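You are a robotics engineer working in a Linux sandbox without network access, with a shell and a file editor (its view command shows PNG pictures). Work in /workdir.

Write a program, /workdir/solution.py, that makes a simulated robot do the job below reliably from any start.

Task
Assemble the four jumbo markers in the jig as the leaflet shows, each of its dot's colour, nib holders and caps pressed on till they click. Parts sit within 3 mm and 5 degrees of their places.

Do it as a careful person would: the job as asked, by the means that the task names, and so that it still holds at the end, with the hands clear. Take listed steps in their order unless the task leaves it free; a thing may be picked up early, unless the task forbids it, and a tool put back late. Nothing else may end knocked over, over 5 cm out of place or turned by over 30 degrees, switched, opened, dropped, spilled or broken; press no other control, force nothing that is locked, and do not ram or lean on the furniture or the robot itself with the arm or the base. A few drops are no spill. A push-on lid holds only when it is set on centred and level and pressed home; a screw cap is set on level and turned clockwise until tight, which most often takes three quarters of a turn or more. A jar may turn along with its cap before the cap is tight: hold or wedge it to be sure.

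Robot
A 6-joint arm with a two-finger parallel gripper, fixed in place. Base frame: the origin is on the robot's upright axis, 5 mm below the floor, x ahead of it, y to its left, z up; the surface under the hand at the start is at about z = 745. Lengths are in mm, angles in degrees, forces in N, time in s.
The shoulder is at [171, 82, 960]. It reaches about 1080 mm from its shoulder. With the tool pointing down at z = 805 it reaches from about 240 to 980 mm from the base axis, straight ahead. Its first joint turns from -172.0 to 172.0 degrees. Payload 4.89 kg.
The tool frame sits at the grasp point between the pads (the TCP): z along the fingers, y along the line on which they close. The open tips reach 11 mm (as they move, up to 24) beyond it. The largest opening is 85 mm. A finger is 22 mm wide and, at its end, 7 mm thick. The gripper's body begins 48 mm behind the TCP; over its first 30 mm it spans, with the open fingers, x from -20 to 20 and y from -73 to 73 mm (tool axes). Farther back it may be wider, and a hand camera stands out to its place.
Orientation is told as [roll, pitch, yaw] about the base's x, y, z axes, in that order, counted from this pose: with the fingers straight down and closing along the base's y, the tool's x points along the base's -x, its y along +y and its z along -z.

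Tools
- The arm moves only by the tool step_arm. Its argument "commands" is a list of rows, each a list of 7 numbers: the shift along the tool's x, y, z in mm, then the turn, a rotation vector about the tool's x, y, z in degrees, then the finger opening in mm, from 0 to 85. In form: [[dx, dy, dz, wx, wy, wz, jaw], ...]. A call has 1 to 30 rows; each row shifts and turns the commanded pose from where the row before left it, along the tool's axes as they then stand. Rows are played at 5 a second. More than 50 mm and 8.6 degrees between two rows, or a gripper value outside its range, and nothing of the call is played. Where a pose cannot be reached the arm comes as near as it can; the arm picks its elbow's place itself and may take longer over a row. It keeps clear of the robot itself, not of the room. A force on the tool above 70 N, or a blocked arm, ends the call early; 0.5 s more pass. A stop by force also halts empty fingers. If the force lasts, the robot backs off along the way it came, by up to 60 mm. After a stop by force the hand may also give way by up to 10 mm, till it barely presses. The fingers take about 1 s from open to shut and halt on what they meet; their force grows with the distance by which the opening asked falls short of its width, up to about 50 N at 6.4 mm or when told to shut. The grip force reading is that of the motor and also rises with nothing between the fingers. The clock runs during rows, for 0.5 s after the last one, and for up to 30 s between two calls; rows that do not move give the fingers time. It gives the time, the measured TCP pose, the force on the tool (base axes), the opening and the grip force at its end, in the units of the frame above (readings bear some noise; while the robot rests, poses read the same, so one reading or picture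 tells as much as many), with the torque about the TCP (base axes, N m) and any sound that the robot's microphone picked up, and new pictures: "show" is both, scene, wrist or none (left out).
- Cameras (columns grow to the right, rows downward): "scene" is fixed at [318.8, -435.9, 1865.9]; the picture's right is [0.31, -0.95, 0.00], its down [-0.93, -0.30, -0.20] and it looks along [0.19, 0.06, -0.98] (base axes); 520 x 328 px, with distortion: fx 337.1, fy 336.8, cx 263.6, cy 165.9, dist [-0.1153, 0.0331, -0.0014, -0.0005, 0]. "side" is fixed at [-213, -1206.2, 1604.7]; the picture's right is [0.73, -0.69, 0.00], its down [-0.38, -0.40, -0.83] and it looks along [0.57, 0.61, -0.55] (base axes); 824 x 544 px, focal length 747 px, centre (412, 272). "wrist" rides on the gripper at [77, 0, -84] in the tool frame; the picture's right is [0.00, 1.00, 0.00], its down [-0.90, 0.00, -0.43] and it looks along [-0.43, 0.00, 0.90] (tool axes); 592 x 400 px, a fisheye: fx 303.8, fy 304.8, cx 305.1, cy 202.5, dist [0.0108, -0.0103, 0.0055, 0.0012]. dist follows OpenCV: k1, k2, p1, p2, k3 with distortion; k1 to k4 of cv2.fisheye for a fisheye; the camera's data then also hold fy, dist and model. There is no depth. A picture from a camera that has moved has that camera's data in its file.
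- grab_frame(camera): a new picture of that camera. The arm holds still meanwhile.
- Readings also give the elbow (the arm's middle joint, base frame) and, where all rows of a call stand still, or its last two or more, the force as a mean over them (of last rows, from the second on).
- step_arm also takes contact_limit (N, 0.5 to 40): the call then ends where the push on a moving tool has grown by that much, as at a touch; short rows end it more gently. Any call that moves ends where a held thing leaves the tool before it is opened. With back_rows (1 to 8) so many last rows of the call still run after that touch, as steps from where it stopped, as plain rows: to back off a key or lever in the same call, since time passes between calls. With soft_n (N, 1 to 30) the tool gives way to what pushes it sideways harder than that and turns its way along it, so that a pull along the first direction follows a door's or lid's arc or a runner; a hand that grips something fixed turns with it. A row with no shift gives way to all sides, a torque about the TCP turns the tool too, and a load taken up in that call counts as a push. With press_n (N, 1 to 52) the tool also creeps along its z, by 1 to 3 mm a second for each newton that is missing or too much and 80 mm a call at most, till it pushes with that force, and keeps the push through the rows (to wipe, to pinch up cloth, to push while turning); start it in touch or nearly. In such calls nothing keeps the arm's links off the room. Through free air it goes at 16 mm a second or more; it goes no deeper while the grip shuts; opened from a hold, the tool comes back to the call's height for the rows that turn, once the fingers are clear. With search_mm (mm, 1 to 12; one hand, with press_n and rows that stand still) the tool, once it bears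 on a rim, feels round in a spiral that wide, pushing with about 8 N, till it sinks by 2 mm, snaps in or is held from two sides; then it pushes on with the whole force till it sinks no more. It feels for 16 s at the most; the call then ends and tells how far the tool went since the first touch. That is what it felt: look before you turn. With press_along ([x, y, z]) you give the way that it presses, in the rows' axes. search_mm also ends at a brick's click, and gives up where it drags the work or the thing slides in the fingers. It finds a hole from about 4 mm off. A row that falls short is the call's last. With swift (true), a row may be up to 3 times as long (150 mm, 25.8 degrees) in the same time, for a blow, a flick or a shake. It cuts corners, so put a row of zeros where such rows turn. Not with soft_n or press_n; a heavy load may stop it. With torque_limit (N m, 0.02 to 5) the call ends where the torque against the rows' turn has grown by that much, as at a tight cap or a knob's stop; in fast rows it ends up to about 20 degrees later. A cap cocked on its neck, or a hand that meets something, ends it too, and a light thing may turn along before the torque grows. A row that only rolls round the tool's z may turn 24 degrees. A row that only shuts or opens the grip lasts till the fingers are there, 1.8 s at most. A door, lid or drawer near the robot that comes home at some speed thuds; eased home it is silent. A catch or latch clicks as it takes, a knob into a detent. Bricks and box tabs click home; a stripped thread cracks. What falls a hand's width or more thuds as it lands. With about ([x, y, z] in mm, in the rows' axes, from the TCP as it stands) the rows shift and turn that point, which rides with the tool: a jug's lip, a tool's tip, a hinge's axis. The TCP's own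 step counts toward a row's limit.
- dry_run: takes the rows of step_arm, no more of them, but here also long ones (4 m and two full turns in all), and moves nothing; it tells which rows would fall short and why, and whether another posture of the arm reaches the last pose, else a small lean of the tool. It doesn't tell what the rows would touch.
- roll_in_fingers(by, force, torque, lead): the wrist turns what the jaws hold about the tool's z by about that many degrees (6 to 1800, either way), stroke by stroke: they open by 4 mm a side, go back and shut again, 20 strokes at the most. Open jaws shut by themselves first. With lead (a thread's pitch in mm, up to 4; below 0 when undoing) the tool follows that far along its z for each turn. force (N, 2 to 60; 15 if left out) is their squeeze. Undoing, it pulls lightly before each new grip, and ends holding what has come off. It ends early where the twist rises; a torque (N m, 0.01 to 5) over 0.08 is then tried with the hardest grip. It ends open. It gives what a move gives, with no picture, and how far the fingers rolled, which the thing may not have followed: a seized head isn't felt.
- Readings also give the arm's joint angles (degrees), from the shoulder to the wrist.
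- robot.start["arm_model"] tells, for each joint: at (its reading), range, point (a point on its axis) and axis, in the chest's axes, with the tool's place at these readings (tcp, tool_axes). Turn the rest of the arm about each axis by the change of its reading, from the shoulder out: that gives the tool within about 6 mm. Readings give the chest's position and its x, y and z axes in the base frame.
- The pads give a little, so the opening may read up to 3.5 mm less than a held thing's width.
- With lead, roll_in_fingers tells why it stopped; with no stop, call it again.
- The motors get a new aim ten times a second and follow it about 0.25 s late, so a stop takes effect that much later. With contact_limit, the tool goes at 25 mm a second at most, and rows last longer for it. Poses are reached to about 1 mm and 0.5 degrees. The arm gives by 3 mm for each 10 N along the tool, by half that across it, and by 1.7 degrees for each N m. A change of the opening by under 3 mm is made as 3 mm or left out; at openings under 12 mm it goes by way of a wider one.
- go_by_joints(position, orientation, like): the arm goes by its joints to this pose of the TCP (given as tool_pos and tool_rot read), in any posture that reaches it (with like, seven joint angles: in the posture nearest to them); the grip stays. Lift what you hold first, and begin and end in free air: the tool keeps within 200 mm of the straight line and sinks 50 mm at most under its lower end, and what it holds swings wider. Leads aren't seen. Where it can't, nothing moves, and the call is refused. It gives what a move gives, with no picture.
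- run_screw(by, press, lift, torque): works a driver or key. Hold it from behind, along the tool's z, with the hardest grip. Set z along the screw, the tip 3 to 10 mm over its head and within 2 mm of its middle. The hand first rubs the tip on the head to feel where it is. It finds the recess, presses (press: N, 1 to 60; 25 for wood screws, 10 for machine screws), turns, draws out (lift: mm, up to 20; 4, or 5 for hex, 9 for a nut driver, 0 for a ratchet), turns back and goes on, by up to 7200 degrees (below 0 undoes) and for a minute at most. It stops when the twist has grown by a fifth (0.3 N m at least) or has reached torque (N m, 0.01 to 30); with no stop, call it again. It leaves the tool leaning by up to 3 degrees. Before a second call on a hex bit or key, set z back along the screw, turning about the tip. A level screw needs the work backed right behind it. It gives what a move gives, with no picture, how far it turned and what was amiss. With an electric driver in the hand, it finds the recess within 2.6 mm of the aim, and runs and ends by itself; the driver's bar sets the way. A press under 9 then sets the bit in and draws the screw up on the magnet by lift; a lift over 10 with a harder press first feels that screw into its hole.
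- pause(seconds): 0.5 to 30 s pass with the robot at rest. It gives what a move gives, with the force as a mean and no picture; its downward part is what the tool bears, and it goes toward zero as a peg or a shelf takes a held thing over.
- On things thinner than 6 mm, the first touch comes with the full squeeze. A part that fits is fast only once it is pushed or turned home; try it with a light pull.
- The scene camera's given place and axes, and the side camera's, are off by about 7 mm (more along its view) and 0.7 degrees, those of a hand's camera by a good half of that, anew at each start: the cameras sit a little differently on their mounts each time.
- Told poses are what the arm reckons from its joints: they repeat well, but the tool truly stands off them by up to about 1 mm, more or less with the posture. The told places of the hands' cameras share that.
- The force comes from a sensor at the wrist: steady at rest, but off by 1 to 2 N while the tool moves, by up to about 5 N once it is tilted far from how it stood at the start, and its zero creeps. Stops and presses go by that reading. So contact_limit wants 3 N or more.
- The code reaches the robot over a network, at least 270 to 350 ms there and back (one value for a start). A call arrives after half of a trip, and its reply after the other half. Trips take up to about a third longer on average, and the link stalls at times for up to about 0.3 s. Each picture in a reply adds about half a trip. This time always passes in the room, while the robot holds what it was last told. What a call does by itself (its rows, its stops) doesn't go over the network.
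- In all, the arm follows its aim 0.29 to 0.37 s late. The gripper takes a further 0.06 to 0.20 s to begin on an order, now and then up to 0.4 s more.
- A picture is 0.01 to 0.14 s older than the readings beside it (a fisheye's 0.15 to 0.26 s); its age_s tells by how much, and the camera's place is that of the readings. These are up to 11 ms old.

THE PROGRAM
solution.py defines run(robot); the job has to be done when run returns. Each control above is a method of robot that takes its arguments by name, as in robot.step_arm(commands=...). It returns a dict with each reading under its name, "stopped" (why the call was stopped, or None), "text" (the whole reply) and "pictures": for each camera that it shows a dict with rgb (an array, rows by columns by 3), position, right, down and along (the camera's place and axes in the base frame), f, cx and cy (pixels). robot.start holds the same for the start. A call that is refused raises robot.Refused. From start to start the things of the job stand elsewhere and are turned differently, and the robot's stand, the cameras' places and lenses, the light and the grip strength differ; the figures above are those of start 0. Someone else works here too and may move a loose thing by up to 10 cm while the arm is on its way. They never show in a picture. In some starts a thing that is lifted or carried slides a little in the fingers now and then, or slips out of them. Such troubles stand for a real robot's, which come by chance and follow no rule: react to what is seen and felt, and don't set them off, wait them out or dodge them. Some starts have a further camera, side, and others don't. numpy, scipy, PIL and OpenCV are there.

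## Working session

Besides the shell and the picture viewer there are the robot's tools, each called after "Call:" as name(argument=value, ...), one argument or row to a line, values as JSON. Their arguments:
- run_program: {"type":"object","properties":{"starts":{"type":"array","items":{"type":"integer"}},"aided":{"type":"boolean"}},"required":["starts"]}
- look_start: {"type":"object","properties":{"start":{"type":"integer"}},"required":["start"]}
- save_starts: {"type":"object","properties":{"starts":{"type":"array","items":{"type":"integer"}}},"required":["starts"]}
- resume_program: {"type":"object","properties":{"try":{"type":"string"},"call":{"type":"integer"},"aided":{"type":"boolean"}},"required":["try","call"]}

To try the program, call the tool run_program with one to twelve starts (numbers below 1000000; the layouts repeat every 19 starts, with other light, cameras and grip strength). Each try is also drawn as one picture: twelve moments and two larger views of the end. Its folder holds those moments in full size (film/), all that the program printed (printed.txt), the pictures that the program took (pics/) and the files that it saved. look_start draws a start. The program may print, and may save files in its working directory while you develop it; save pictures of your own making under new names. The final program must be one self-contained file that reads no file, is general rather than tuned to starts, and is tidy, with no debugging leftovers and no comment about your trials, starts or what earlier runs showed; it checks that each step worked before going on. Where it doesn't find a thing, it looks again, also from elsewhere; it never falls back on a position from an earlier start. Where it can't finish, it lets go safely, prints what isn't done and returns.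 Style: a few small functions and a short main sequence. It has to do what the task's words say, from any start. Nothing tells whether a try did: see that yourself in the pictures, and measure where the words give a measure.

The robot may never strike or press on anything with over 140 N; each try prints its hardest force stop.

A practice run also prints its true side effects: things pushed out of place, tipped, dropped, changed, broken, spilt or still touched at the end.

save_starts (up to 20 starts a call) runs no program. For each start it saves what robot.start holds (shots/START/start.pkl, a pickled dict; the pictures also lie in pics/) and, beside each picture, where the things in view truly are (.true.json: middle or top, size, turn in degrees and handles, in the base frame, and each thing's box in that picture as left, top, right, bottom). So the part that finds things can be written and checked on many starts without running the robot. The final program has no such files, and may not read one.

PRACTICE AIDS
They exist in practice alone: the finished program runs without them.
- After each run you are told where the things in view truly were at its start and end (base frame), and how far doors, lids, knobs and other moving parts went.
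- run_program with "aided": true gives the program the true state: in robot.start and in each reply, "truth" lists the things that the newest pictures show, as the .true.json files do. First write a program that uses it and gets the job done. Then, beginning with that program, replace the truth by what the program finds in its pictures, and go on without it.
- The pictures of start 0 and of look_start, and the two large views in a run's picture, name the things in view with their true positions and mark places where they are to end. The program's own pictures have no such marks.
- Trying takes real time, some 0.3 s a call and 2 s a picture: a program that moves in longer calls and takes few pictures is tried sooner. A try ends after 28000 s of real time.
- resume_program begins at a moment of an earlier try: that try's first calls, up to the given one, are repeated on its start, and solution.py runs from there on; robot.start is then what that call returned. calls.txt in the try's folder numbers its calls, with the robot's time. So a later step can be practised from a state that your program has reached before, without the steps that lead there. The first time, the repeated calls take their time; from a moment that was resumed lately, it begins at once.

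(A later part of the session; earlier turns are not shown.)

```bash
cd /workdir && cat build.sh && wc -l src/*.py && cat src/70_plan.py
```

```text
cd /workdir; cat src/*.py > solution.py; if [ -n "$1" ]; then cat $1.py >> solution.py; fi
   87 src/10_head.py
  152 src/20_arm.py
   88 src/30_view.py
   81 src/40_jig.py
  179 src/50_parts.py
  267 src/60_scene.py
  237 src/70_plan.py
  428 src/80_work.py
 1519 total


# ---------------------------------------------------------------- grasps and ways

SIGHT = unit(np.array([-0.27, 0.0, 0.96]))      # tool frame; the middle of what the fingers leave in view


def hand_spheres(opening):
    """Spheres (x, y, z, radius; tool frame) that cover the hand, with a little to spare."""
    y, z = opening / 2, tip_at(opening)
    outline = ((0, 0), (7, 0), (7, 5), (13.5, 7), (13.5, 15), (13.5, 25), (13.5, 37), (0, 12), (0, 25))
    finger = [(x, y + out, z - back, 1.0) for x in np.linspace(-1, 1, 4) * PAD_HALF_WIDTH for out, back in outline]
    finger += [(x, y + 17 + t * (38 - y), z - 47 - t * (z + 25), 15) for x in (-7, 7) for t in (0, 0.5, 1)]
    finger += [(0, 22, -68, 24), (-42, 14, -102, 27)]
    middle = [(0, 0, -68, 24), (0, 0, -112, 47), (0, 0, -155, 48), (0, 0, -200, 55)]
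    camera = [(83, 0, -100, 29), (55, 0, -118, 25)]
    return np.concatenate([finger, np.multiply(finger, [1, -1, 1, 1]), middle, camera])


def lowest(pose, spheres):
    return (pose[0][2] + spheres[:, :3] @ pose[1][2] - spheres[:, 3]).min()


def clearance(scene, blocks, p, R, spheres, spare=2.0):
    """For tool poses: the room between the blocks and the spheres or the wrist; -100 where the pose can't be taken."""
    wrist = arm_at(joints_of(p, R))[2]
    points = np.concatenate([p[:, None] + spheres[:, :3] @ R.transpose(0, 2, 1), wrist], 1)
    radii = np.r_[spheres[:, 3], np.full(wrist.shape[1], WRIST_RADIUS)]
    possible = reachable(p, R, spare) & ((points[..., 2] - radii).min(1) > scene.table)
    room = np.full(len(p), -100.0)
    if possible.any():
        room[possible] = (distance_to(blocks, points[possible]) - radii).min(1)
    return room


@dataclass(eq=False)
class Grasp:
    """How a part sits in the tool frame: its foot, and three axes of which the last is its own."""
    foot: np.ndarray
    axes: np.ndarray
    width: float
    cost: float

    def poses(self, part, spins):
        """The tool poses that hold the part where it is, by the spin about its axis."""
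        sides = blend(*across(part.axis), spins)
        R = np.stack([sides, np.cross(part.axis, sides), part.axis + 0 * sides], -1) @ self.axes.T
        return part.foot - R @ self.foot, R

    def half_turned(self):
        return replace(self, foot=turn([0, 0, 180]) @ self.foot, axes=turn([0, 0, 180]) @ self.axes)

    def spheres(self, kind):
        along = np.linspace(kind.radius, kind.length - kind.radius, 5)[:, None]
        return np.c_[self.foot + along * self.axes[:, 2], np.full(5, kind.radius + 3)]


def side_grasps(kind, slants):
    """Grasps across the part, by the angle between the tool and the part's axis.

    The best have a long line of contact, and pads that don't reach beyond the part's foot.
    """
    tip, side, places = tip_at(2 * kind.radius), np.array([0.0, 1.0, 0.0]), np.arange(-20, kind.hold[1])
    for slant, bite in itertools.product(slants, (PAD_HALF_WIDTH, kind.radius - 2.2, kind.radius - 4.5)):
        sin, cos = np.sin(np.radians(slant)), np.cos(np.radians(slant))
        axis, inward = np.array([-sin, 0, -cos]), np.array([-cos, 0, sin])
        corner = np.array([-np.copysign(PAD_HALF_WIDTH, cos), 0, tip])
        for along in np.linspace(kind.hold[0] + 2, kind.hold[1] - 4, 4):
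            foot = corner - bite * inward - along * axis
            x, _, z = (foot + places[:, None] * axis).T
            padded = places[(np.abs(x) < PAD_HALF_WIDTH) & (z < tip) & (z > tip - PAD_LENGTH)]
            contact, overhang = np.sum(padded >= kind.hold[0]), np.sum(padded < -3)
            if contact >= 9:
                cost = 0.4 * max(0, min(20, np.ptp(kind.hold) - 3) - contact) + min(PAD_HALF_WIDTH - bite, 5)
                yield Grasp(foot, np.c_[side, np.cross(axis, side), axis], 2 * kind.radius, cost + overhang)


def makeshift_grasps(kind):
    """Grasps for a part that lies close to a wall: by its neck, or from end to end."""
    x, y, z = np.eye(3)
    for start, _, radius in kind.white[-1:]:
        foot = (tip_at(2 * radius) - 7) * z + (start + 2 + PAD_HALF_WIDTH) * x
        yield Grasp(foot, np.c_[y, -z, -x], 2 * radius, 20)
    for short, aside in ((2.5, 0), (6, 0), (7, 3), (7, -3)) if kind.length < 70 else ():
        foot = (tip_at(kind.length) - kind.radius + short) * z - kind.length / 2 * y + aside * x
        yield Grasp(foot, np.c_[x, -z, y], kind.length, 25 + short + abs(aside))


@dataclass
class Stance:
    """A tool pose at a part, and how far the fingers are open there when they don't grip."""
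    grasp: Grasp
    spin: float
    opening: float
    cost: float

    def pose(self, part):
        p, R = self.grasp.poses(part, [self.spin])
        return p[0], R[0]


def best_stance(scene, blocks, grasp, part):
    """The best free pose for taking or leaving the part with that grasp, or None."""
    spins = np.arange(0.0, 360.0, 10.0)
    p, R = grasp.poses(part, spins)
    usable = (np.abs(R[:, 2, 1]) < 0.4) & reachable(p + 120 * UP, R)
    if not usable.any():
        return None
    spins, p, R = spins[usable], p[usable], R[usable]
    roll, lean = np.abs(R[:, 2, 1]), 1 + R[:, 2, 2]
    turning = np.abs(wrap(yaw_of(R[:, :, 1]) - 90 - yaw_of(part.foot)))
    costs, best = grasp.cost + 40 * roll + 10 * lean + turning * (1 / 90 + lean / 10), None
    for gap, cost in ((7.0, 0), (3.0, 6)):
        opening = grasp.width + 2 * gap
        room = clearance(scene, blocks, p, R, np.r_[hand_spheres(opening), hand_spheres(grasp.width)[:36:9]])
        total = np.where(room > 0, costs + cost + 2 * np.maximum(5 - room, 0), np.inf)
        if total.min() < (best.cost if best else np.inf):
            best = Stance(grasp, spins[total.argmin()], opening, total.min())
    return best


def stances(scene, grasps, part):
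    """The best stance at the part for each grasp that has one, the cheapest first."""
    blocks = scene.blocks(without=part)
    found = (best_stance(scene, blocks, grasp, part) for grasp in grasps)
    return sorted(filter(None, found), key=lambda stance: stance.cost)


def direct_plan(scene, part):
    """Stances for taking the part and for seating it with one and the same grasp, or None."""
    picks = {pick.grasp: pick for pick in stances(scene, side_grasps(part.kind, (0, 15, 30, 37, 45, 52, 60, 66)), part)}
    plans = [(picks[place.grasp], place) for place in stances(scene, picks, scene.seated(part.kind, part.colour))]
    return min(plans, key=lambda plan: plan[0].cost + plan[1].cost, default=None)


def resting_places(scene, part):
    """The part as it would lie in the open, at the three best places and in several directions."""
    grid = np.stack(np.meshgrid(np.arange(-220, -60, 20), np.arange(-400, 401, 20), 0), -1).reshape(-1, 3)
    places = (scene.jig.middle + grid @ scene.jig.axes.T) * [1, 1, 0] + UP * (scene.table + part.kind.radius)
    merits = (distance_to(scene.blocks(without=part), places) - 0.05 * np.linalg.norm(places - part.heart, axis=1)
              - np.maximum(np.abs(np.hypot(places[:, 0], places[:, 1]) - 560) - 90, 0))
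    for _ in range(3):
        place = places[merits.argmax()]
        merits[np.linalg.norm(places - place, axis=1) < 70] = -np.inf
        for axis in heading(yaw_of(place) + np.array([0, 45, -45, 90, -90, 135, -135, 180])):
            yield replace(part, foot=place - part.kind.heart * axis, axis=axis, sunk=0.0, leaning=False)


def laying_plan(scene, part, picks):
    """The first of the picks with a place where a direct plan can take the part later on, or None.

    Gives the pick, the stance for leaving the part, and the part as laid.
    """
    @functools.cache
    def handy(laid):
        return all(direct_plan(later, rest) for rest in laid.likely_rests(scene.table))

    later, places = scene.foreseen(part), list(resting_places(scene, part))
    blocks = scene.blocks(without=part)
    for pick, laid in itertools.product(picks, places):
        leave = best_stance(scene, blocks, pick.grasp, laid)
        if leave and handy(laid):
            return pick, leave, laid
    return None


def staging_plan(scene, part):
    """A way to take the part from where it is hard to get at and lay it in the open, or None."""
    anywhere = replace(part.kind, hold=part.kind.body)
    grasps = [*side_grasps(anywhere, (45, 60, 75, 90, 105, 120, 135)), *makeshift_grasps(part.kind)]
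    grasps += [grasp.half_turned() for grasp in grasps]
    return laying_plan(scene, part, stances(scene, grasps, part)[:12])


def rolling_plan(scene, part):
    """A way to roll a lying part into the open under the fingertips: (tool pose on top of it, stroke), or None."""
    if part.upright or part.leaning:
        return None
    side, blocks, spheres = across(part.axis)[0], scene.blocks(without=part), hand_spheres(0)
    line, middle = part.at(np.linspace(0, part.kind.length, 5)), part.heart - 8 * part.axis[2] * UP
    way = max((side, -side), key=lambda way: distance_to(blocks, line + 25 * way).min())
    for lean, behind, facing in itertools.product((0, 12, 24), (19, 16, 13, 10), (-1, 1)):
        R = pointing(yaw_of(facing * way), -facing * lean)
        face = -facing * R[:, 0]
        p = middle + (PAD_HALF_WIDTH - behind) * face - (part.kind.radius + tip_at(0)) * R[:, 2]
        stroke = (behind - 2) * (way + face)
        if clearance(scene, blocks, p + np.outer([0, 0.5, 1], stroke), np.array([R] * 3), spheres).min() > 0.8:
            return (p, R), stroke
    return None


def find_way(scene, start, goal, spheres):
    """Waypoints to the goal: straight up, across as low as is free, and straight down.

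    The way across stays higher than a barrel, since a part may stand where it isn't known to.
    """
    blocks = scene.blocks()

    def room(way, over=scene.kinds[0].length):
        p, R = map(np.concatenate, zip(*(poses_between(a, b, 25.0) for a, b in zip(way[:1] + way, way))))
        return clearance(scene, blocks + scene.layer(over), p, R, spheres, spare=0).min()

    def lifted(p, R):
        lifts = np.unique((scene.table + np.array([105, 160, 220, 290]) - lowest((p, R), spheres)).clip(0))
        return [(p + lift * UP, R) for lift in lifts]

    def hub(pose):
        joints = joints_of(*pose)
        return arm_at(np.array([max(joints[0], -100), 10, 95, 105, 90, joints[5]]))[:2]

    vias = [], [hub(start)], [hub(goal)], [hub(start), hub(goal)]
    ways = [[up, *via, down] for up in lifted(*start) for down in lifted(*goal) for via in vias]
    ways.sort(key=lambda way: way[0][0][2] + way[-1][0][2] + 150 * len(way))
    way = next((way for way in ways if room(way) > 12), None) or max(ways, key=room)
    if room(way, over=25) < 2:
        raise Trouble("there is no free way")
    return [pose for pose in way if min(np.linalg.norm(pose[0] - end[0]) for end in (start, goal)) > 1] + [goal]


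def viewpoint(scene, target, toward, distance, part=None):
    """The free tool pose whose camera sees the target most nearly from the direction `toward`, or None."""
    yaws, slants, spins = (values.ravel() for values in np.meshgrid(
        yaw_of(toward) + np.array([0, 15, -15, 30, -30, 50, -50, 80, -80]),
        angle_between(unit(toward), UP) - np.array([0, 8, 16, 26, 38, 50]), np.arange(0, 360, 30)))
    ways = blend(UP, heading(yaws), slants)
    sides = blend(heading(yaws + 90), np.cross(ways, heading(yaws + 90)), spins)
    y = np.array([0.0, 1.0, 0.0])
    R = np.stack([-ways, sides, np.cross(sides, ways)], -1) @ np.array([SIGHT, y, np.cross(SIGHT, y)])
    eyes = target + distance * ways
    p = eyes - R @ CAMERA
    free = clearance(scene, scene.blocks() + scene.layer(30), p, R, hand_spheres(85)) > 18
    free &= reachable(p + 70 * UP, R)
    if part:
        free &= scene.in_sight(eyes, part)
    costs = angle_between(ways, unit(toward)) + np.abs(joints_of(p, R)[:, 5]) / 20 + 8 * np.abs(R[:, 2, 1])
    best = np.where(free, costs, np.inf).argmin()
    return (p[best], R[best]) if free.any() else None
```

```bash
cd /workdir && cat src/80_work.py
```

```text
# ---------------------------------------------------------------- looking

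def travel(arm, scene, goal, opening=None, load=np.zeros((0, 4))):
    """Goes to the goal by a free way, and sets the fingers to `opening` once they are in the open."""
    spheres = np.r_[hand_spheres(arm.opening), hand_spheres(arm.opening if opening is None else opening), load]
    way = find_way(scene, arm.aim, goal, spheres)
    if opening not in (None, arm.jaw) and lowest(arm.aim, spheres) < scene.table + 40 and len(way) > 1:
        arm.move(way.pop(0))
    arm.jaw = arm.jaw if opening is None else opening
    if not arm.move(*way):
        raise Trouble(f"a move was cut short ({arm.stopped})")


class Eyes:
    """Takes the wrist camera round and keeps the scene up to date."""

    def __init__(self, arm):
        self.arm, self.mount, self.scene = arm, np.zeros(6), None

    def picture(self):
        self.arm.settle(show="wrist")
        return View(self.arm.pictures["wrist"], self.arm.pose, self.arm.opening, self.mount)

    def look(self, target, toward, distance, part=None):
        """A list with the picture of the target, or an empty one if the camera can't get there."""
        pose = viewpoint(self.scene, target, toward, distance, part)
        if pose is None:
            return []
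        travel(self.arm, self.scene, pose, 85)
        return [self.picture()]

    def find_jig(self):
        for reach, bearing in itertools.product((560, 680), (-20, 20, -60, 60)):
            self.arm.move((reach * heading(bearing) + UP * (ROUGH_TABLE_Z + 300), pointing(bearing, 15)))
            if jig := spot_jig(self.picture()):
                return jig
        raise Trouble("the jig wasn't found")

    def calibrate(self, jig):
        """Looks at the jig's dots from all sides to learn the camera's mount; gives the pictures."""
        views = []
        for yaw, pitch, roll, distance in ((0, 0, 0, 300), (90, 0, 0, 260), (0, 0, 25, 270), (0, 25, 0, 300),
                                           (0, 0, -25, 270), (-90, 0, 0, 260), (0, -20, 0, 260), (0, 0, 0, 230)):
            R = pointing(jig.yaw + yaw, pitch, roll)
            p = jig.middle - R @ (CAMERA + distance * SIGHT)
            if reachable(p, R) and self.arm.move((p, R)):
                views.append(self.picture())
        self.mount, jig = fit_mount(views, jig)
        self.scene = Scene(jig)
        return views

    def survey(self, aside=0.0):
        """Pictures of the whole table, from high up."""
        jig, views = self.scene.jig, []
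        for ahead, left in ((-80, 0), (-80, 260), (-80, 520), (200, 480), (200, 240),
                            (200, 0), (200, -240), (200, -480), (-80, -520), (-80, -260)):
            target = jig.middle + jig.axes @ [ahead, left + aside, -JIG_HEIGHT]
            views += self.look(target, UP - heading(yaw_of(target)) * (0.6 if ahead > 0 else 0.15), 420)
        return views

    def explore(self):
        """Finds the jig, the leaflet, the parts and the rack."""
        views = self.calibrate(self.find_jig())
        scene, jig = self.scene, self.scene.jig
        wall = scene.tall
        scene.tall = wall + scene.layer(100) + leaflet_blocks(jig, jig.middle + 200 * heading(jig.yaw), jig.yaw, 500)
        self.arm.shift(120 * UP)
        views += self.survey()
        scene.tall = wall + find_leaflet(views, jig)
        scene.detect(views, jig.middle, WHOLE_TABLE)
        if scene.missing():
            scene.loose.clear()
            scene.detect(views + self.survey(aside=120), jig.middle, WHOLE_TABLE)
        scene.add_rack()

    def search(self, name):
        """Looks for a part that isn't where it was: first round its last place, then everywhere."""
        scene = self.scene
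        if name in scene.last_seen:
            middle = np.r_[scene.last_seen.pop(name)[:2], scene.table]
            views = [view for turned in (0, 110, -110)
                     for view in self.look(middle, UP - 0.55 * heading(yaw_of(middle) + turned), 380)]
            scene.update(views, middle, (220, 220))
        for aside in (0, 120):
            if name not in scene.loose:
                scene.update(self.survey(aside), scene.jig.middle, WHOLE_TABLE)

    def close_views(self, part, of_ends):
        """Two pictures of the part, of its ends or of its sides."""
        if part.upright:
            ways = -0.75 * heading(yaw_of(part.foot) + np.array([50, -50]))
        elif of_ends:
            ways = (1 + part.kind.length / 120) * heading(yaw_of(part.axis) + np.array([0, 180]))
        else:
            ways = 0.7 * heading(yaw_of(part.axis) + np.array([90, -90]))
        return [view for way in ways for view in self.look(part.heart, UP + way, 220, part)]

    def inspect(self, name):
        """The loose part as close pictures show it, and those pictures."""
        scene = self.scene
        for _ in range(4):
            for lost in sorted({name, *scene.last_seen}):
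                if lost not in scene.loose and lost not in scene.built:
                    self.search(lost)
            if name not in scene.loose:
                break
            expected = scene.loose[name]
            views = self.close_views(expected, of_ends=expected.kind.name == "cap")
            part = scene.confirm(expected, views)
            scene.refresh(views, within=330)
            if part and np.linalg.norm(part.heart - expected.heart) < 12 and abs(part.axis @ expected.axis) > 0.85:
                if part.kind.name == "cap":
                    part = scene.right_way_round(part, views)
                elif part.kind.name == "barrel" and not part.upright:
                    part = scene.right_way_round(part, self.close_views(part, of_ends=True))
                scene.loose[name] = part
                return part, views
        raise Trouble(f"the {name} can't be found")

    def sees(self, seated):
        """Whether the part shows on its marker."""
        for turned in (10, -35):
            toward = UP - 1.3 * heading(self.scene.jig.yaw + turned)
            views = self.look(seated.at(seated.kind.body[1]), toward, 220)
            if views and fit_part(seated, views, seated.foot[2] - 2, (1.5, 3, 0, 0)).match > LEAST_MATCH:
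                return True
        return False


# ---------------------------------------------------------------- handling

# Where a part is tried in turn when it bears on the rim of its hole: in the middle, then in rings round it.
RINGS = ((0, 1), (1.8, 6), (3.4, 12), (5.2, 16))
OFFSETS = np.array([radius * heading(360 * k / count) for radius, count in RINGS for k in range(count)])

# The forces with which a part is pressed in turn, each only if the part stands no higher than this over its seat.
PRESSES = ((12, 30), (20, 14), (28, 6), (36, 5), (44, 4), (52, 4))


class Hand:
    """Takes, lays down and fits the parts."""

    def __init__(self, arm, eyes):
        self.arm, self.eyes, self.scene = arm, eyes, eyes.scene
        self.held = None        # the part as it was taken, and the stance
        self.doubted = {}       # places of parts that have had a second look there

    def carry(self, goal):
        part, stance = self.held
        travel(self.arm, self.scene, goal, load=stance.grasp.spheres(part.kind))
        self.check_grip()

    def check_grip(self):
        part, stance = self.held
        if abs(self.arm.opening - stance.grasp.width) > 4:
            raise Trouble(f"the {part.name} slipped")

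    def take(self, part, stance, views):
        """Has a last look at the part from just above, grips it and lifts it."""
        arm, scene = self.arm, self.scene
        p, R = stance.pose(part)
        rise = block_of(part).top + 14 - lowest((p, R), hand_spheres(stance.opening))
        travel(arm, scene, (p + rise * UP, R), stance.opening)
        view = self.eyes.picture()
        now = scene.refit(part, [view])
        if now and now.match > 0.4 * part.match and np.linalg.norm(now.heart - part.heart) < 4:
            part = scene.refit(part, views + [view])
        elif now and np.linalg.norm(part.heart - self.doubted.get(part.name, 0)) > 4:
            self.doubted[part.name] = part.heart
            raise Trouble(f"the {part.name} may have been moved")
        p, R = stance.pose(part)
        arm.move((np.r_[p[:2], arm.height], R))
        if not arm.move((p, R), contact_limit=8) and arm.height > p[2] + 2:
            raise Trouble(f"the fingers met something on their way to the {part.name}")
        arm.grip(0)
        if abs(arm.opening - stance.grasp.width) > 3.5:
            arm.grip(stance.opening)
            raise Trouble(f"the fingers didn't close on the {part.name}")
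        self.held = part, stance
        scene.forget(part)
        arm.shift(UP * (part.sunk + 15), step=10)

    def release(self, opening, part):
        """Opens the fingers and draws them up over the part."""
        arm, self.held = self.arm, None
        arm.grip(opening)
        arm.shift(UP * max(block_of(part).top + 20 - lowest(arm.aim, hand_spheres(opening)), 10), step=20)

    def lay(self, laid, stance):
        p, R = stance.pose(laid)
        self.carry((p + (laid.sunk + 15) * UP, R))
        self.arm.move((p - UP, R), contact_limit=5)
        self.release(stance.opening, laid)
        self.scene.loose[laid.name] = laid

    def roll(self, part, pose, stroke):
        """Rolls the part a little way under the closed fingertips."""
        arm = self.arm
        travel(arm, self.scene, (pose[0] + 20 * UP, pose[1]), 0)
        arm.settle()
        arm.move((pose[0] - 4 * UP, pose[1]), contact_limit=4)
        if abs(arm.height - pose[0][2]) < 3.5:
            arm.press(5)
            arm.shift(stroke, step=3, press_n=5)
            self.scene.loose[part.name] = replace(part, foot=part.foot + stroke * [0.5, 0.5, 0])
        arm.settle()
        arm.shift(30 * UP, step=10)

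    def bring_within_reach(self, name, foresee=False):
        """Moves the part into the open until one grasp can take and seat it; gives part, plan and pictures."""
        for _ in range(6):
            part, views = self.eyes.inspect(name)
            for way in part.both_ways() if part.kind.name == "ink core" and not part.sunk else [part]:
                if plan := direct_plan(self.scene.foreseen(way) if foresee else self.scene, way):
                    return way, plan, views
            if staging := staging_plan(self.scene, part):
                pick, leave, laid = staging
                self.take(part, pick, views)
                self.lay(laid, leave)
            elif rolling := rolling_plan(self.scene, part):
                self.roll(part, *rolling)
            else:
                break
        raise Trouble(f"the {name} lies where it can't be gripped")

    def feel_in(self, p, R, offsets, *presses):
        """Lowers the held part gently to the pose, trying one offset after another while it bears on a rim."""
        arm = self.arm
        for goal in p + offsets:
            free = arm.move((np.r_[goal[:2], arm.aim[0][2]], R), (goal - 3 * UP, R), step=1.2, contact_limit=4)
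            for force, stir in presses:
                if not free and arm.height > p[2] - 1:
                    arm.press(force, stir)
            self.check_grip()
            if free or arm.height < p[2]:
                return True
            arm.shift(UP * (4 + force / 4), step=4)
        return False

    def sink_in(self, seated, p, R):
        """Lowers a barrel or an ink core into its hole, as far as the fingers can follow.

        It is stirred on the rim only lightly, or it would pivot in the fingers.
        """
        arm = self.arm
        if not self.feel_in(p + (seated.sunk - 5) * UP, R, OFFSETS, (3, 2.5), (7, 0)):
            raise Trouble(f"the {seated.name} doesn't go in")
        depth = p[2] + max(seated.foot[2] + seated.sunk + 2 - lowest((p, R), hand_spheres(arm.opening)), 0)
        for _ in range(3):
            if arm.height > depth + 3:
                arm.shift(UP * (depth - arm.aim[0][2]), contact_limit=6)

    def set_on(self, seated, p, R):
        """Lowers a nib holder or a cap onto its marker, ready to be pressed home."""
        if seated.kind.name == "cap" and not self.feel_in(p + 20 * UP, R, OFFSETS[:7], (4, 0)):
            self.scene.felt[seated.name] = -self.held[0].axis
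            raise Trouble(f"the {seated.name} is upside down")
        if not (self.feel_in(p + 7 * UP, R, OFFSETS[:19], (15, 0)) or self.feel_in(p + 13 * UP, R, OFFSETS, (9, 0))):
            raise Trouble(f"the {seated.name} doesn't go on")
        if seated.kind.name == "nib holder":
            self.arm.press(12)
        self.arm.ease()

    def square_up(self, seated):
        """Sets a cocked nib holder or cap straight by gripping it from two sides in turn."""
        arm, opening = self.arm, 2 * seated.kind.radius + 16
        p = seated.at(seated.kind.body[1] - 9 + tip_at(0))
        for turned in (90, 0):
            R = pointing(self.scene.jig.yaw + turned)
            travel(arm, self.scene, (p + 55 * UP, R), opening)
            arm.tare()
            if arm.move((p, R), contact_limit=6):
                arm.grip(0)
                arm.press(15)
                arm.ease()
            self.release(opening, seated)

    def push_home(self, seated):
        """Presses on the part from above with the fingertips; tells whether it is there, and home."""
        arm, kind = self.arm, seated.kind
        astride = kind.name == "nib holder"       # the fingertips stand beside its neck, to spare the nib
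        opening, shoulder = (2 * kind.white[0][2] + 1.5, kind.body[1]) if astride else (0, kind.length)
        p = seated.at(shoulder + tip_at(opening))
        for turned in (0, 90):
            R = pointing(self.scene.jig.yaw + turned)
            travel(arm, self.scene, (p + UP * (kind.length - shoulder + 22), R), opening)
            arm.tare()
            arm.clicked = False
            if touched := not arm.move((p - 5 * UP, R), contact_limit=5):
                for force, proud in PRESSES if kind.clicks else PRESSES[:1]:
                    if not arm.clicked and arm.height < p[2] + proud:
                        arm.press(force)
                if kind.clicks and not arm.clicked and arm.height < p[2] + 3:
                    arm.shift(-3 * UP, step=1)
                arm.ease()
            proud = arm.height - p[2]
            home = arm.clicked or abs(proud) < 2.5 and (turned > 0 or not kind.clicks)
            self.release(40, seated)
            if home or not touched:
                return home
            if kind.clicks and proud > 3:
                self.square_up(seated)
        return False

    def place(self, seated):
        """Takes the part from the table and puts it on its marker."""
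        arm, scene = self.arm, self.scene
        part, (pick, place), views = self.bring_within_reach(seated.name)
        self.take(part, pick, views)
        p, R = place.pose(seated)
        under = [block_of(other).top for other in scene.built.values() if other.colour == seated.colour]
        self.carry((p + UP * (max([scene.jig.middle[2], *under]) + 12 - seated.foot[2]), R))
        arm.tare()
        arm.clicked = False
        (self.set_on if seated.kind.clicks else self.sink_in)(seated, p, R)
        self.release(place.opening, seated)

    def fit(self, kind, colour):
        """Gets the part onto its marker, presses it home and makes sure that it is."""
        scene, seated = self.scene, self.scene.seated(kind, colour)
        self.arm.clicked = False
        if seated.name in scene.loose or not self.eyes.sees(seated):
            self.place(seated)
        scene.built[seated.name] = seated
        home = (self.arm.clicked or not kind.clicks) and self.eyes.sees(seated)
        if not home and not self.push_home(seated):
            scene.forget(scene.built.pop(seated.name))
            raise Trouble(f"the {seated.name} isn't home")

    def recover(self):
        """After trouble: puts a part that is still held back where it was, and leaves the hand in the open."""
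        arm = self.arm
        arm.settle()
        arm.shift(25 * UP, step=10)
        if self.held and not arm.holding:
            self.scene.last_seen[self.held[0].name], self.held = arm.pose[0], None
        if self.held:
            self.lay(*self.held)


# ---------------------------------------------------------------- the job

def attempt(hand, action, *arguments):
    """Tells whether the action worked; if not, says why and leaves the hand ready."""
    try:
        action(*arguments)
        return True
    except Trouble as trouble:
        print(trouble)
    for _ in range(3):
        with contextlib.suppress(Trouble):
            hand.recover()
            return False
    raise Trouble("the hand can't be freed")


def clear_awkward_parts(hand):
    """Moves nib holders and caps into the open that couldn't be taken once the markers stand in the jig."""
    scene = hand.scene
    for part in list(scene.loose.values()):
        ways = part.both_ways() if part.kind.name == "cap" else [part]
        if part.kind.clicks and not all(direct_plan(scene.foreseen(part), way) for way in ways):
            attempt(hand, hand.bring_within_reach, part.name, True)


def do_step(hand, kind, colours):
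    """Fits the parts of one kind, the easiest first; gives the colours for which that worked.

    After repeated trouble with a part, all parts of its colour are looked for afresh.
    """
    scene, failures = hand.scene, dict.fromkeys(colours, 0)

    def difficulty(colour):
        part = scene.loose.get(f"{colour} {kind.name}")
        plan = part and direct_plan(scene, part)
        return failures[colour], plan[0].cost if plan else 100

    done = []
    while todo := [colour for colour in colours if colour not in done and failures[colour] < 7]:
        colour = min(todo, key=difficulty)
        if attempt(hand, hand.fit, kind, colour):
            done.append(colour)
            continue
        failures[colour] += 1
        if failures[colour] in (3, 5):
            scene.forget_all(colour)
    return done


def assemble(eyes):
    """Does the leaflet's steps in their order, and has a last look at each marker."""
    eyes.explore()
    hand, scene, colours = Hand(eyes.arm, eyes), eyes.scene, COLOURS
    for kind in scene.kinds:
        if not kind.clicks:
            clear_awkward_parts(hand)
        colours = do_step(hand, kind, colours)
    for cap in [scene.built[f"{colour} cap"] for colour in colours]:
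        if not eyes.sees(cap):
            del scene.built[cap.name]


def withdraw(arm):
    """Sets down what is still held, lets go and lifts the hand clear of everything."""
    if arm.holding:
        arm.shift(UP * (ROUGH_TABLE_Z - arm.height), contact_limit=5)
        arm.grip(arm.opening + 14)
    arm.shift(UP * max(ROUGH_TABLE_Z + 300 - arm.height, 0))
    arm.grip(85)


def report(scene):
    names = [f"{colour} {kind.name}" for kind in KINDS for colour in COLOURS]
    undone = [name for name in names if not (scene and name in scene.built)]
    print("not fitted: " + ", ".join(undone) if undone else "all four markers are finished")


def run(robot):
    eyes = Eyes(Arm(robot))
    try:
        assemble(eyes)
    except Trouble as trouble:
        print(trouble)
    finally:
        withdraw(eyes.arm)
        report(eyes.scene)
```

```bash
cd /workdir && cat src/10_head.py src/20_arm.py src/30_view.py src/40_jig.py
```

```text
"""Assembles four jumbo markers in the jig: barrels, ink cores, nib holders, caps.

Lengths are in mm and angles in degrees, in the robot's base frame unless said otherwise.
"""
import contextlib
import copy
import functools
import itertools
from dataclasses import astuple, dataclass, replace

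import cv2
import numpy as np
from scipy.optimize import least_squares
from scipy.spatial.transform import Rotation

COLOURS = ("black", "blue", "red", "green")
UP = np.array([0.0, 0.0, 1.0])
TOOL_DOWN = np.diag([-1.0, 1.0, -1.0])
ROUGH_TABLE_Z = 742.0

# The kit's measures at scale 1; the scale of the kit at hand comes from the pitch of the jig's dots.
PITCH, DOT_RADIUS, DOT_TO_HOLE, JIG_HEIGHT = 52.0, 6.3, 24.0, 37.0
PLATE_LENGTH, JIG_EDGES, RACK_EDGES, RACK_HEIGHT, RACK_FLOOR = 219.0, (-11.0, 48.0), (-18.0, 72.0), 22.0, 5.0
LEAFLET_WIDTH, LEAFLET_HEIGHT, LEAFLET_LEAN = 410.0, 290.0, 25.0
TABLE_FRONT, WALL_DISTANCE = 330.0, 440.0      # from the jig's dots
WHOLE_TABLE = (400, 660)                        # ahead of and beside the jig
LEAST_MATCH = 0.3


class Trouble(Exception):
    """A step did not work out."""


# ---------------------------------------------------------------- geometry

def unit(v):
    return v / np.linalg.norm(v, axis=-1, keepdims=True)


def turn(vector):
    """The rotation matrix of a rotation vector."""
    return Rotation.from_rotvec(vector, degrees=True).as_matrix()


def turn_of(matrix):
    """The rotation vector of a rotation matrix."""
    return Rotation.from_matrix(matrix).as_rotvec(degrees=True)


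def heading(yaw):
    angle = np.radians(yaw)
    return np.stack([np.cos(angle), np.sin(angle), 0 * angle], -1)


def yaw_of(v):
    return np.degrees(np.arctan2(v[..., 1], v[..., 0]))


def wrap(angle):
    return (angle + 180.0) % 360.0 - 180.0


def dot(a, b):
    return (a * b).sum(-1)


def angle_between(a, b):
    return np.degrees(np.arccos(np.clip(dot(a, b), -1.0, 1.0)))


def blend(a, b, angle):
    """The unit vector `a` turned by `angle` toward the unit vector `b`, which is at right angles to it."""
    angle = np.radians(angle)[..., None]
    return np.cos(angle) * a + np.sin(angle) * b


def pointing(yaw, pitch=0.0, roll=0.0):
    """The tool's axes when it points down, faces `yaw`, and is pitched forward and rolled from there."""
    return turn(yaw * UP) @ turn([0, -pitch, 0]) @ turn([roll, 0, 0]) @ TOOL_DOWN


def across(axis):
    """Two unit vectors at right angles to `axis`; the first is level."""
    first = np.cross(UP, axis)
    first = unit(first) if first @ first > 1e-8 else heading(0)
    return first, np.cross(axis, first)


# ---------------------------------------------------------------- the arm

SHOULDER = np.array([60.0, 0.0, 960.0])
UPPER_ARM, FOREARM, WRIST_OFFSET, WRIST_LINK, HAND_LENGTH = 425.0, 392.0, 134.0, 100.0, 242.0
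JOINT_LIMITS = np.array([[-150, -25, 14, -50, 23, -169], [160, 110, 150, 255, 144, 169]])
MAST = ((25, 40, 50), (-107, -113, -125))       # by the second joint: where the first meets the stand's mast
PAD_HALF_WIDTH, PAD_LENGTH, WRIST_RADIUS = 11.0, 37.0, 62.0


def tip_at(opening):
    """How far the fingertips reach beyond the TCP."""
    return float(np.interp(opening, [25, 40, 50, 70, 85], [24, 22.7, 21, 16.5, 11]))


def joints_of(p, R):
    """The six joint angles at tool poses, with the elbow up."""
    x, z = R[..., 0], R[..., 2]
    wrist = p - HAND_LENGTH * z - SHOULDER
    span = np.maximum(np.hypot(wrist[..., 0], wrist[..., 1]), WRIST_OFFSET)
    base = yaw_of(wrist) - np.degrees(np.arcsin(WRIST_OFFSET / span))
    out, left = heading(base), heading(base + 90)
    link = unit(np.cross(z, left) + 1e-9)
    reach, rise = dot(wrist - WRIST_LINK * link, out), wrist[..., 2] - WRIST_LINK * link[..., 2]
    bend = np.arccos(np.clip((reach ** 2 + rise ** 2 - UPPER_ARM ** 2 - FOREARM ** 2)
                             / (2 * UPPER_ARM * FOREARM), -1, 1))
    lift = np.arctan2(reach, rise) - np.arctan2(FOREARM * np.sin(bend), UPPER_ARM + FOREARM * np.cos(bend))
    pitch = lift + bend + np.arctan2(link[..., 2], dot(link, out))
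    roll = np.arctan2(dot(np.cross(x, link), z), -dot(link, x))
    return np.stack([base, *np.degrees([lift, bend, pitch]), angle_between(z, left), np.degrees(roll)], -1)


def arm_at(joints):
    """For joint angles: the tool's place and axes, and points along the wrist."""
    base, lift, bend, pitch, swing, roll = joints.T
    out, left = heading(base), heading(base + 90)
    inner = SHOULDER + UPPER_ARM * blend(UP, out, lift) + FOREARM * blend(UP, out, lift + bend) + WRIST_OFFSET * left
    link = blend(out, UP, pitch - lift - bend)
    z = blend(left, np.cross(left, link), swing)
    x = blend(-link, np.cross(link, z), roll)
    wrist = inner + WRIST_LINK * link
    points = np.stack([wrist, wrist + 20 * link, inner + 25 * left, inner - 60 * left, inner - 140 * left], -2)
    return wrist + HAND_LENGTH * z, np.stack([x, np.cross(z, x), z], -1), points


def reachable(p, R, spare=2.0):
    """Which tool poses the arm takes with `spare` degrees left at every joint."""
    joints = joints_of(p, R)
    inner = arm_at(joints)[2][..., 2, :] - SHOULDER
    return (((joints > JOINT_LIMITS[0] + spare) & (joints < JOINT_LIMITS[1] - spare)).all(-1)
            & (joints[..., 0] > np.interp(joints[..., 1], *MAST) + spare / 2)
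            & (R[..., 2, 2] < -0.27 - spare / 60)
            & (np.hypot(inner[..., 0], inner[..., 1]) > 220 + 5 * spare)
            & (np.hypot(p[..., 0], p[..., 1]) > 290 + 5 * spare))


def poses_between(start, end, step=45.0):
    """Poses from `start` (left out) to `end`, a row apart: by the joints, or straight if the tool hardly turns."""
    (p0, R0), (p1, R1) = start, end
    turning = turn_of(R1 @ R0.T)

    def poses(count):
        t = np.linspace(0, 1, count + 1)[:, None]
        if np.linalg.norm(turning) < 6:
            return p0 + t * (p1 - p0), turn(t * turning) @ R0
        return arm_at((1 - t) * joints_of(*start) + t * joints_of(*end))[:2]

    p, R = poses(20)
    longest = max(np.linalg.norm(np.diff(p, axis=0), axis=1).max() / step,
                  np.linalg.norm(turn_of(R[1:] @ R[:-1].transpose(0, 2, 1)), axis=1).max() / 8.2)
    p, R = poses(int(20 * longest) + 1)
    return p[1:], R[1:]


class Arm:
    """Moves the tool through poses of the base frame and keeps the last readings."""

    def __init__(self, robot):
        self.robot, self.jaw, self.clicked, self.idle_force = robot, 85.0, False, 0.0
        self.read(robot.start)
        self.aim = self.pose

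    def read(self, reply):
        self.pose = (np.array(reply["tool_pos"], float),
                     Rotation.from_euler("xyz", reply["tool_rot"], degrees=True).as_matrix() @ TOOL_DOWN)
        self.opening, self.stopped, self.pictures = reply["opening"], reply["stopped"], reply["pictures"]
        self.force = reply.get("mean force", reply["wrist_force"])[2]
        self.clicked |= any(sound in str(reply.get("heard")) for sound in ("snap", "click"))

    @property
    def height(self):
        return self.pose[0][2]

    @property
    def holding(self):
        return self.jaw == 0 and self.opening > 5

    def play(self, rows, aim, **options):
        """One call; `aim` is the pose that its rows lead to. Tells whether the tool got there."""
        try:
            self.read(self.robot.step_arm(commands=np.asarray(rows, float).tolist(), **options))
        except self.robot.Refused as refusal:
            raise Trouble(f"a move was refused ({refusal})") from refusal
        astray = np.linalg.norm(self.pose[0] - aim[0]) > 6 or np.linalg.norm(turn_of(self.pose[1] @ aim[1].T)) > 3
        self.aim = self.pose if self.stopped or astray else aim
        return not self.stopped and not astray

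    def move(self, *waypoints, step=45.0, **options):
        """Goes through the waypoints, with a short rest at each; tells whether the last one was reached."""
        path = []
        for start, end in zip((self.aim,) + waypoints, waypoints):
            path += [start] * bool(path) + list(zip(*poses_between(start, end, step)))
        for first in range(0, len(path), 30):
            part = path[first:first + 30]
            rows = [[*(R0.T @ (p1 - p0)), *turn_of(R0.T @ R1), self.jaw]
                    for (p0, R0), (p1, R1) in zip([self.aim] + part, part)]
            if not self.play(rows, part[-1], **options):
                return False
        return True

    def shift(self, by, **options):
        return self.move((self.aim[0] + by, self.aim[1]), **options)

    def wait(self, rows=1, **options):
        self.play([[0, 0, 0, 0, 0, 0, self.jaw]] * rows, self.aim, **options)

    def settle(self, rows=1, **options):
        """Stands still, and counts further moves from where the tool has come to rest."""
        self.wait(rows, **options)
        self.aim = self.pose

    def grip(self, opening):
        self.jaw = float(np.clip(opening, 0, 85))
        self.wait()

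    def tare(self):
        """Notes what the force sensor reads while the tool touches nothing."""
        self.wait(3)
        self.idle_force = self.force

    def press(self, force, stir=0.0):
        """Pushes straight down, and meanwhile goes once round a circle of radius `stir`."""
        R, circle = self.aim[1], stir * heading(np.linspace(0, 360, 11 if stir else 5))
        steps = np.diff(circle, axis=0, prepend=np.zeros((1, 3)), append=np.zeros((2, 3))) @ R
        self.play([[*step, 0, 0, 0, self.jaw] for step in steps], self.aim,
                  press_n=float(np.clip(force + self.idle_force, 1, 52)), press_along=(-UP @ R).tolist())
        self.aim = self.pose

    def ease(self):
        """Takes the push off, if there is one."""
        if self.force > self.idle_force + 5:
            self.press(2)


# ---------------------------------------------------------------- pictures

CAMERA = np.array([77.0, 0.0, -84.0])
CAMERA_AXIS = np.array([-0.43, 0.0, 0.90])


class View:
    """A picture of the wrist camera, with a map for each colour."""

    def __init__(self, picture, pose, opening, mount=np.zeros(6)):
        self.picture, self.tool, self.opening = picture, pose, opening
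        self.focal = np.array([picture["f"], picture["fy"]])
        self.middle = np.array([picture["cx"], picture["cy"]])
        self.remount(mount)
        self.find_colours()

    def remount(self, mount):
        """Places the camera by its told pose and `mount`, a shift and a turn in its own axes."""
        left, _, right = np.linalg.svd(np.array([self.picture[k] for k in ("right", "down", "along")]).T)
        self.eye = self.picture["position"] + left @ right @ mount[:3]
        self.axes = left @ right @ turn(mount[3:])

    def bend(self, angle):
        k, a2 = self.picture["dist"], angle * angle
        return 1 + a2 * (k[0] + a2 * (k[1] + a2 * (k[2] + a2 * k[3])))

    def pixels(self, points):
        q = (points - self.eye) @ self.axes
        off = np.maximum(np.hypot(q[..., 0], q[..., 1]), 1e-9)
        angle = np.arctan2(off, q[..., 2])
        return q[..., :2] * (angle * self.bend(angle) / off)[..., None] * self.focal + self.middle

    def rays(self, pixels):
        m = (pixels - self.middle) / self.focal
        angle = off = np.maximum(np.linalg.norm(m, axis=-1, keepdims=True), 1e-9)
        for _ in range(3):
            angle = off / self.bend(angle)
        return np.concatenate([m * np.sin(angle) / off, np.cos(angle)], -1) @ self.axes.T

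    def on_level(self, pixels, z):
        rays = self.rays(pixels)
        return self.eye + rays * (z - self.eye[2]) / np.minimum(rays[..., 2:], -1e-3)

    def find_colours(self):
        """Maps how strong each colour and white are (about 1 on a part), whatever the light and its cast."""
        rgb = cv2.GaussianBlur(self.picture["rgb"].astype(np.float32), (0, 0), 0.6)
        grey = np.median(rgb[20:240:4, 100:-100:4].reshape(-1, 3), 0)
        rgb = rgb / np.maximum(grey, 1).astype(np.float32)
        maps = {}
        for k, (colour, purity) in enumerate((("red", 0.32), ("green", 0.21), ("blue", 0.32))):
            lead = rgb[..., k] - np.maximum(rgb[..., k - 1], rgb[..., k - 2])
            maps[colour] = lead / (purity * rgb[..., k] + 0.06)
        plain = 1 - np.clip(2 * np.max(list(maps.values()), 0) - 0.4, 0, 1)
        self.light = rgb.mean(-1)
        around = cv2.medianBlur((100 * self.light[::4, ::4]).clip(70, 255).astype(np.uint8), 31)
        around = cv2.resize(around, self.light.shape[::-1]) / np.float32(100)
        maps["black"] = plain * -np.log(rgb.max(-1) / around + 0.08) / 0.8
        maps["white"] = np.log(rgb.min(-1) / around + 0.08) / 0.5 + 0.3
        self.maps = {name: values.clip(0, 1.5) for name, values in maps.items()}
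        self.maps["light"] = self.light

    def sample(self, name, points):
        """That map's values where the points (m x n x 3) show."""
        pixels = self.pixels(points).astype(np.float32)
        return cv2.remap(self.maps[name], pixels, None, cv2.INTER_LINEAR, borderMode=cv2.BORDER_REPLICATE)

    def shows(self, points):
        """Which points are in the picture and not behind the hand."""
        pixels = self.pixels(points)
        shown = ((pixels > 2) & (pixels < np.array(self.light.shape[::-1]) - 3)).all(-1)
        shown &= np.linalg.norm(pixels - self.middle, axis=-1) < 1.07 * self.focal[0]
        ray = (points - self.tool[0]) @ self.tool[1] - CAMERA
        for x in (PAD_HALF_WIDTH + 2, -PAD_HALF_WIDTH):
            share = (x - CAMERA[0]) / np.minimum(ray[..., 0], -1e-6)
            y, z = share * ray[..., 1], CAMERA[2] + share * ray[..., 2]
            shown &= (share > 1) | (z > tip_at(self.opening) + 3) | ((np.abs(y) < self.opening / 2 - 3) & (z > -28))
        return shown

    def blobs(self, colour, least=12):
        """The pixels (n x 2) of each patch of that colour."""
        count, labels, stats, _ = cv2.connectedComponentsWithStats((self.maps[colour] > 0.5).astype(np.uint8))
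        for label in range(1, count):
            x, y, width, height, area = stats[label]
            if least <= area < 20000:
                yield np.argwhere(labels[y:y + height, x:x + width] == label)[:, ::-1] + [float(x), float(y)]


# ---------------------------------------------------------------- the jig and the camera's true mount

@dataclass
class Jig:
    middle: np.ndarray      # of the row of dots
    yaw: float              # from the dots toward the holes
    scale: float
    order: tuple            # the dots' colours from right to left

    @property
    def axes(self):
        return turn(self.yaw * UP)

    @property
    def table(self):
        return self.middle[2] - JIG_HEIGHT * self.scale

    def dot(self, colour):
        return self.middle + heading(self.yaw + 90) * (self.order.index(colour) - 1.5) * PITCH * self.scale

    def hole(self, colour):
        return self.dot(colour) + heading(self.yaw) * DOT_TO_HOLE * self.scale


def round_spots(view, colour, z):
    """Pixel and place of each patch that could be a dot of that colour lying at height z."""
    spots = []
    for pixels in view.blobs(colour, least=6):
        points = view.on_level(pixels, z)
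        small, large = 2 * np.sqrt(np.linalg.eigvalsh(np.cov(points[:, :2].T)).clip(0))
        inside = pixels.min() > 0 and np.all(pixels.max(0) < np.array(view.light.shape[::-1]) - 1)
        if inside and 0.45 * DOT_RADIUS < small and large < min(1.4 * DOT_RADIUS, 1.25 * small + 0.5):
            spots.append((pixels.mean(0), points.mean(0)))
    return spots


def spot_jig(view):
    """The jig, if the picture shows four dots of the four colours evenly spaced in a row."""
    spots = [[place for _, place in round_spots(view, colour, ROUGH_TABLE_Z + JIG_HEIGHT)] for colour in COLOURS]
    best, least = None, 2.5
    for places in map(np.array, itertools.product(*spots)):
        middle = places.mean(0)
        if np.abs(places - middle).max() > 2 * PITCH:
            continue
        along = np.linalg.svd(places - middle)[2][0]
        along *= np.sign(np.cross(middle, along)[2])
        ranks = np.argsort((places - middle) @ along)
        steps = np.arange(4) - 1.5
        pitch = steps @ (places[ranks] @ along) / (steps @ steps)
        error = np.abs(places[ranks] - middle - pitch * steps[:, None] * along).max()
        if error < least and 0.85 < pitch / PITCH < 1.2:
            best, least = Jig(middle, yaw_of(along) - 90, pitch / PITCH, tuple(COLOURS[k] for k in ranks)), error
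    return best


def fit_mount(views, jig):
    """The camera's mount and the jig that explain the dots in all pictures best."""
    def jig_of(x):
        return replace(jig, middle=x[6:9], yaw=x[9], scale=x[10] / PITCH)

    def misfit(x):
        for view in views:
            view.remount(x[:6])
        guess = jig_of(x)
        return np.concatenate([view.pixels(guess.dot(colour)) - pixel for view, colour, pixel in seen]
                              + [x[:3] / 20, x[3:6] / 2])

    x = np.r_[np.zeros(6), jig.middle, jig.yaw, jig.scale * PITCH]
    for reach in (20.0, 6.0, 3.0):
        guess = jig_of(x)
        seen = [(view, colour, pixel) for view in views for colour in COLOURS
                for pixel, place in round_spots(view, colour, guess.middle[2])
                if np.linalg.norm(place - guess.dot(colour)) < reach]
        if len(seen) < 2 * len(views):
            raise Trouble("the jig's dots were seen too seldom")
        x = least_squares(misfit, x, loss="soft_l1" if reach > 10 else "cauchy", f_scale=0.4).x
    if np.median(np.abs(misfit(x))) > 0.6:
        raise Trouble("the pictures of the jig disagree")
    return x[:6], jig_of(x)
```

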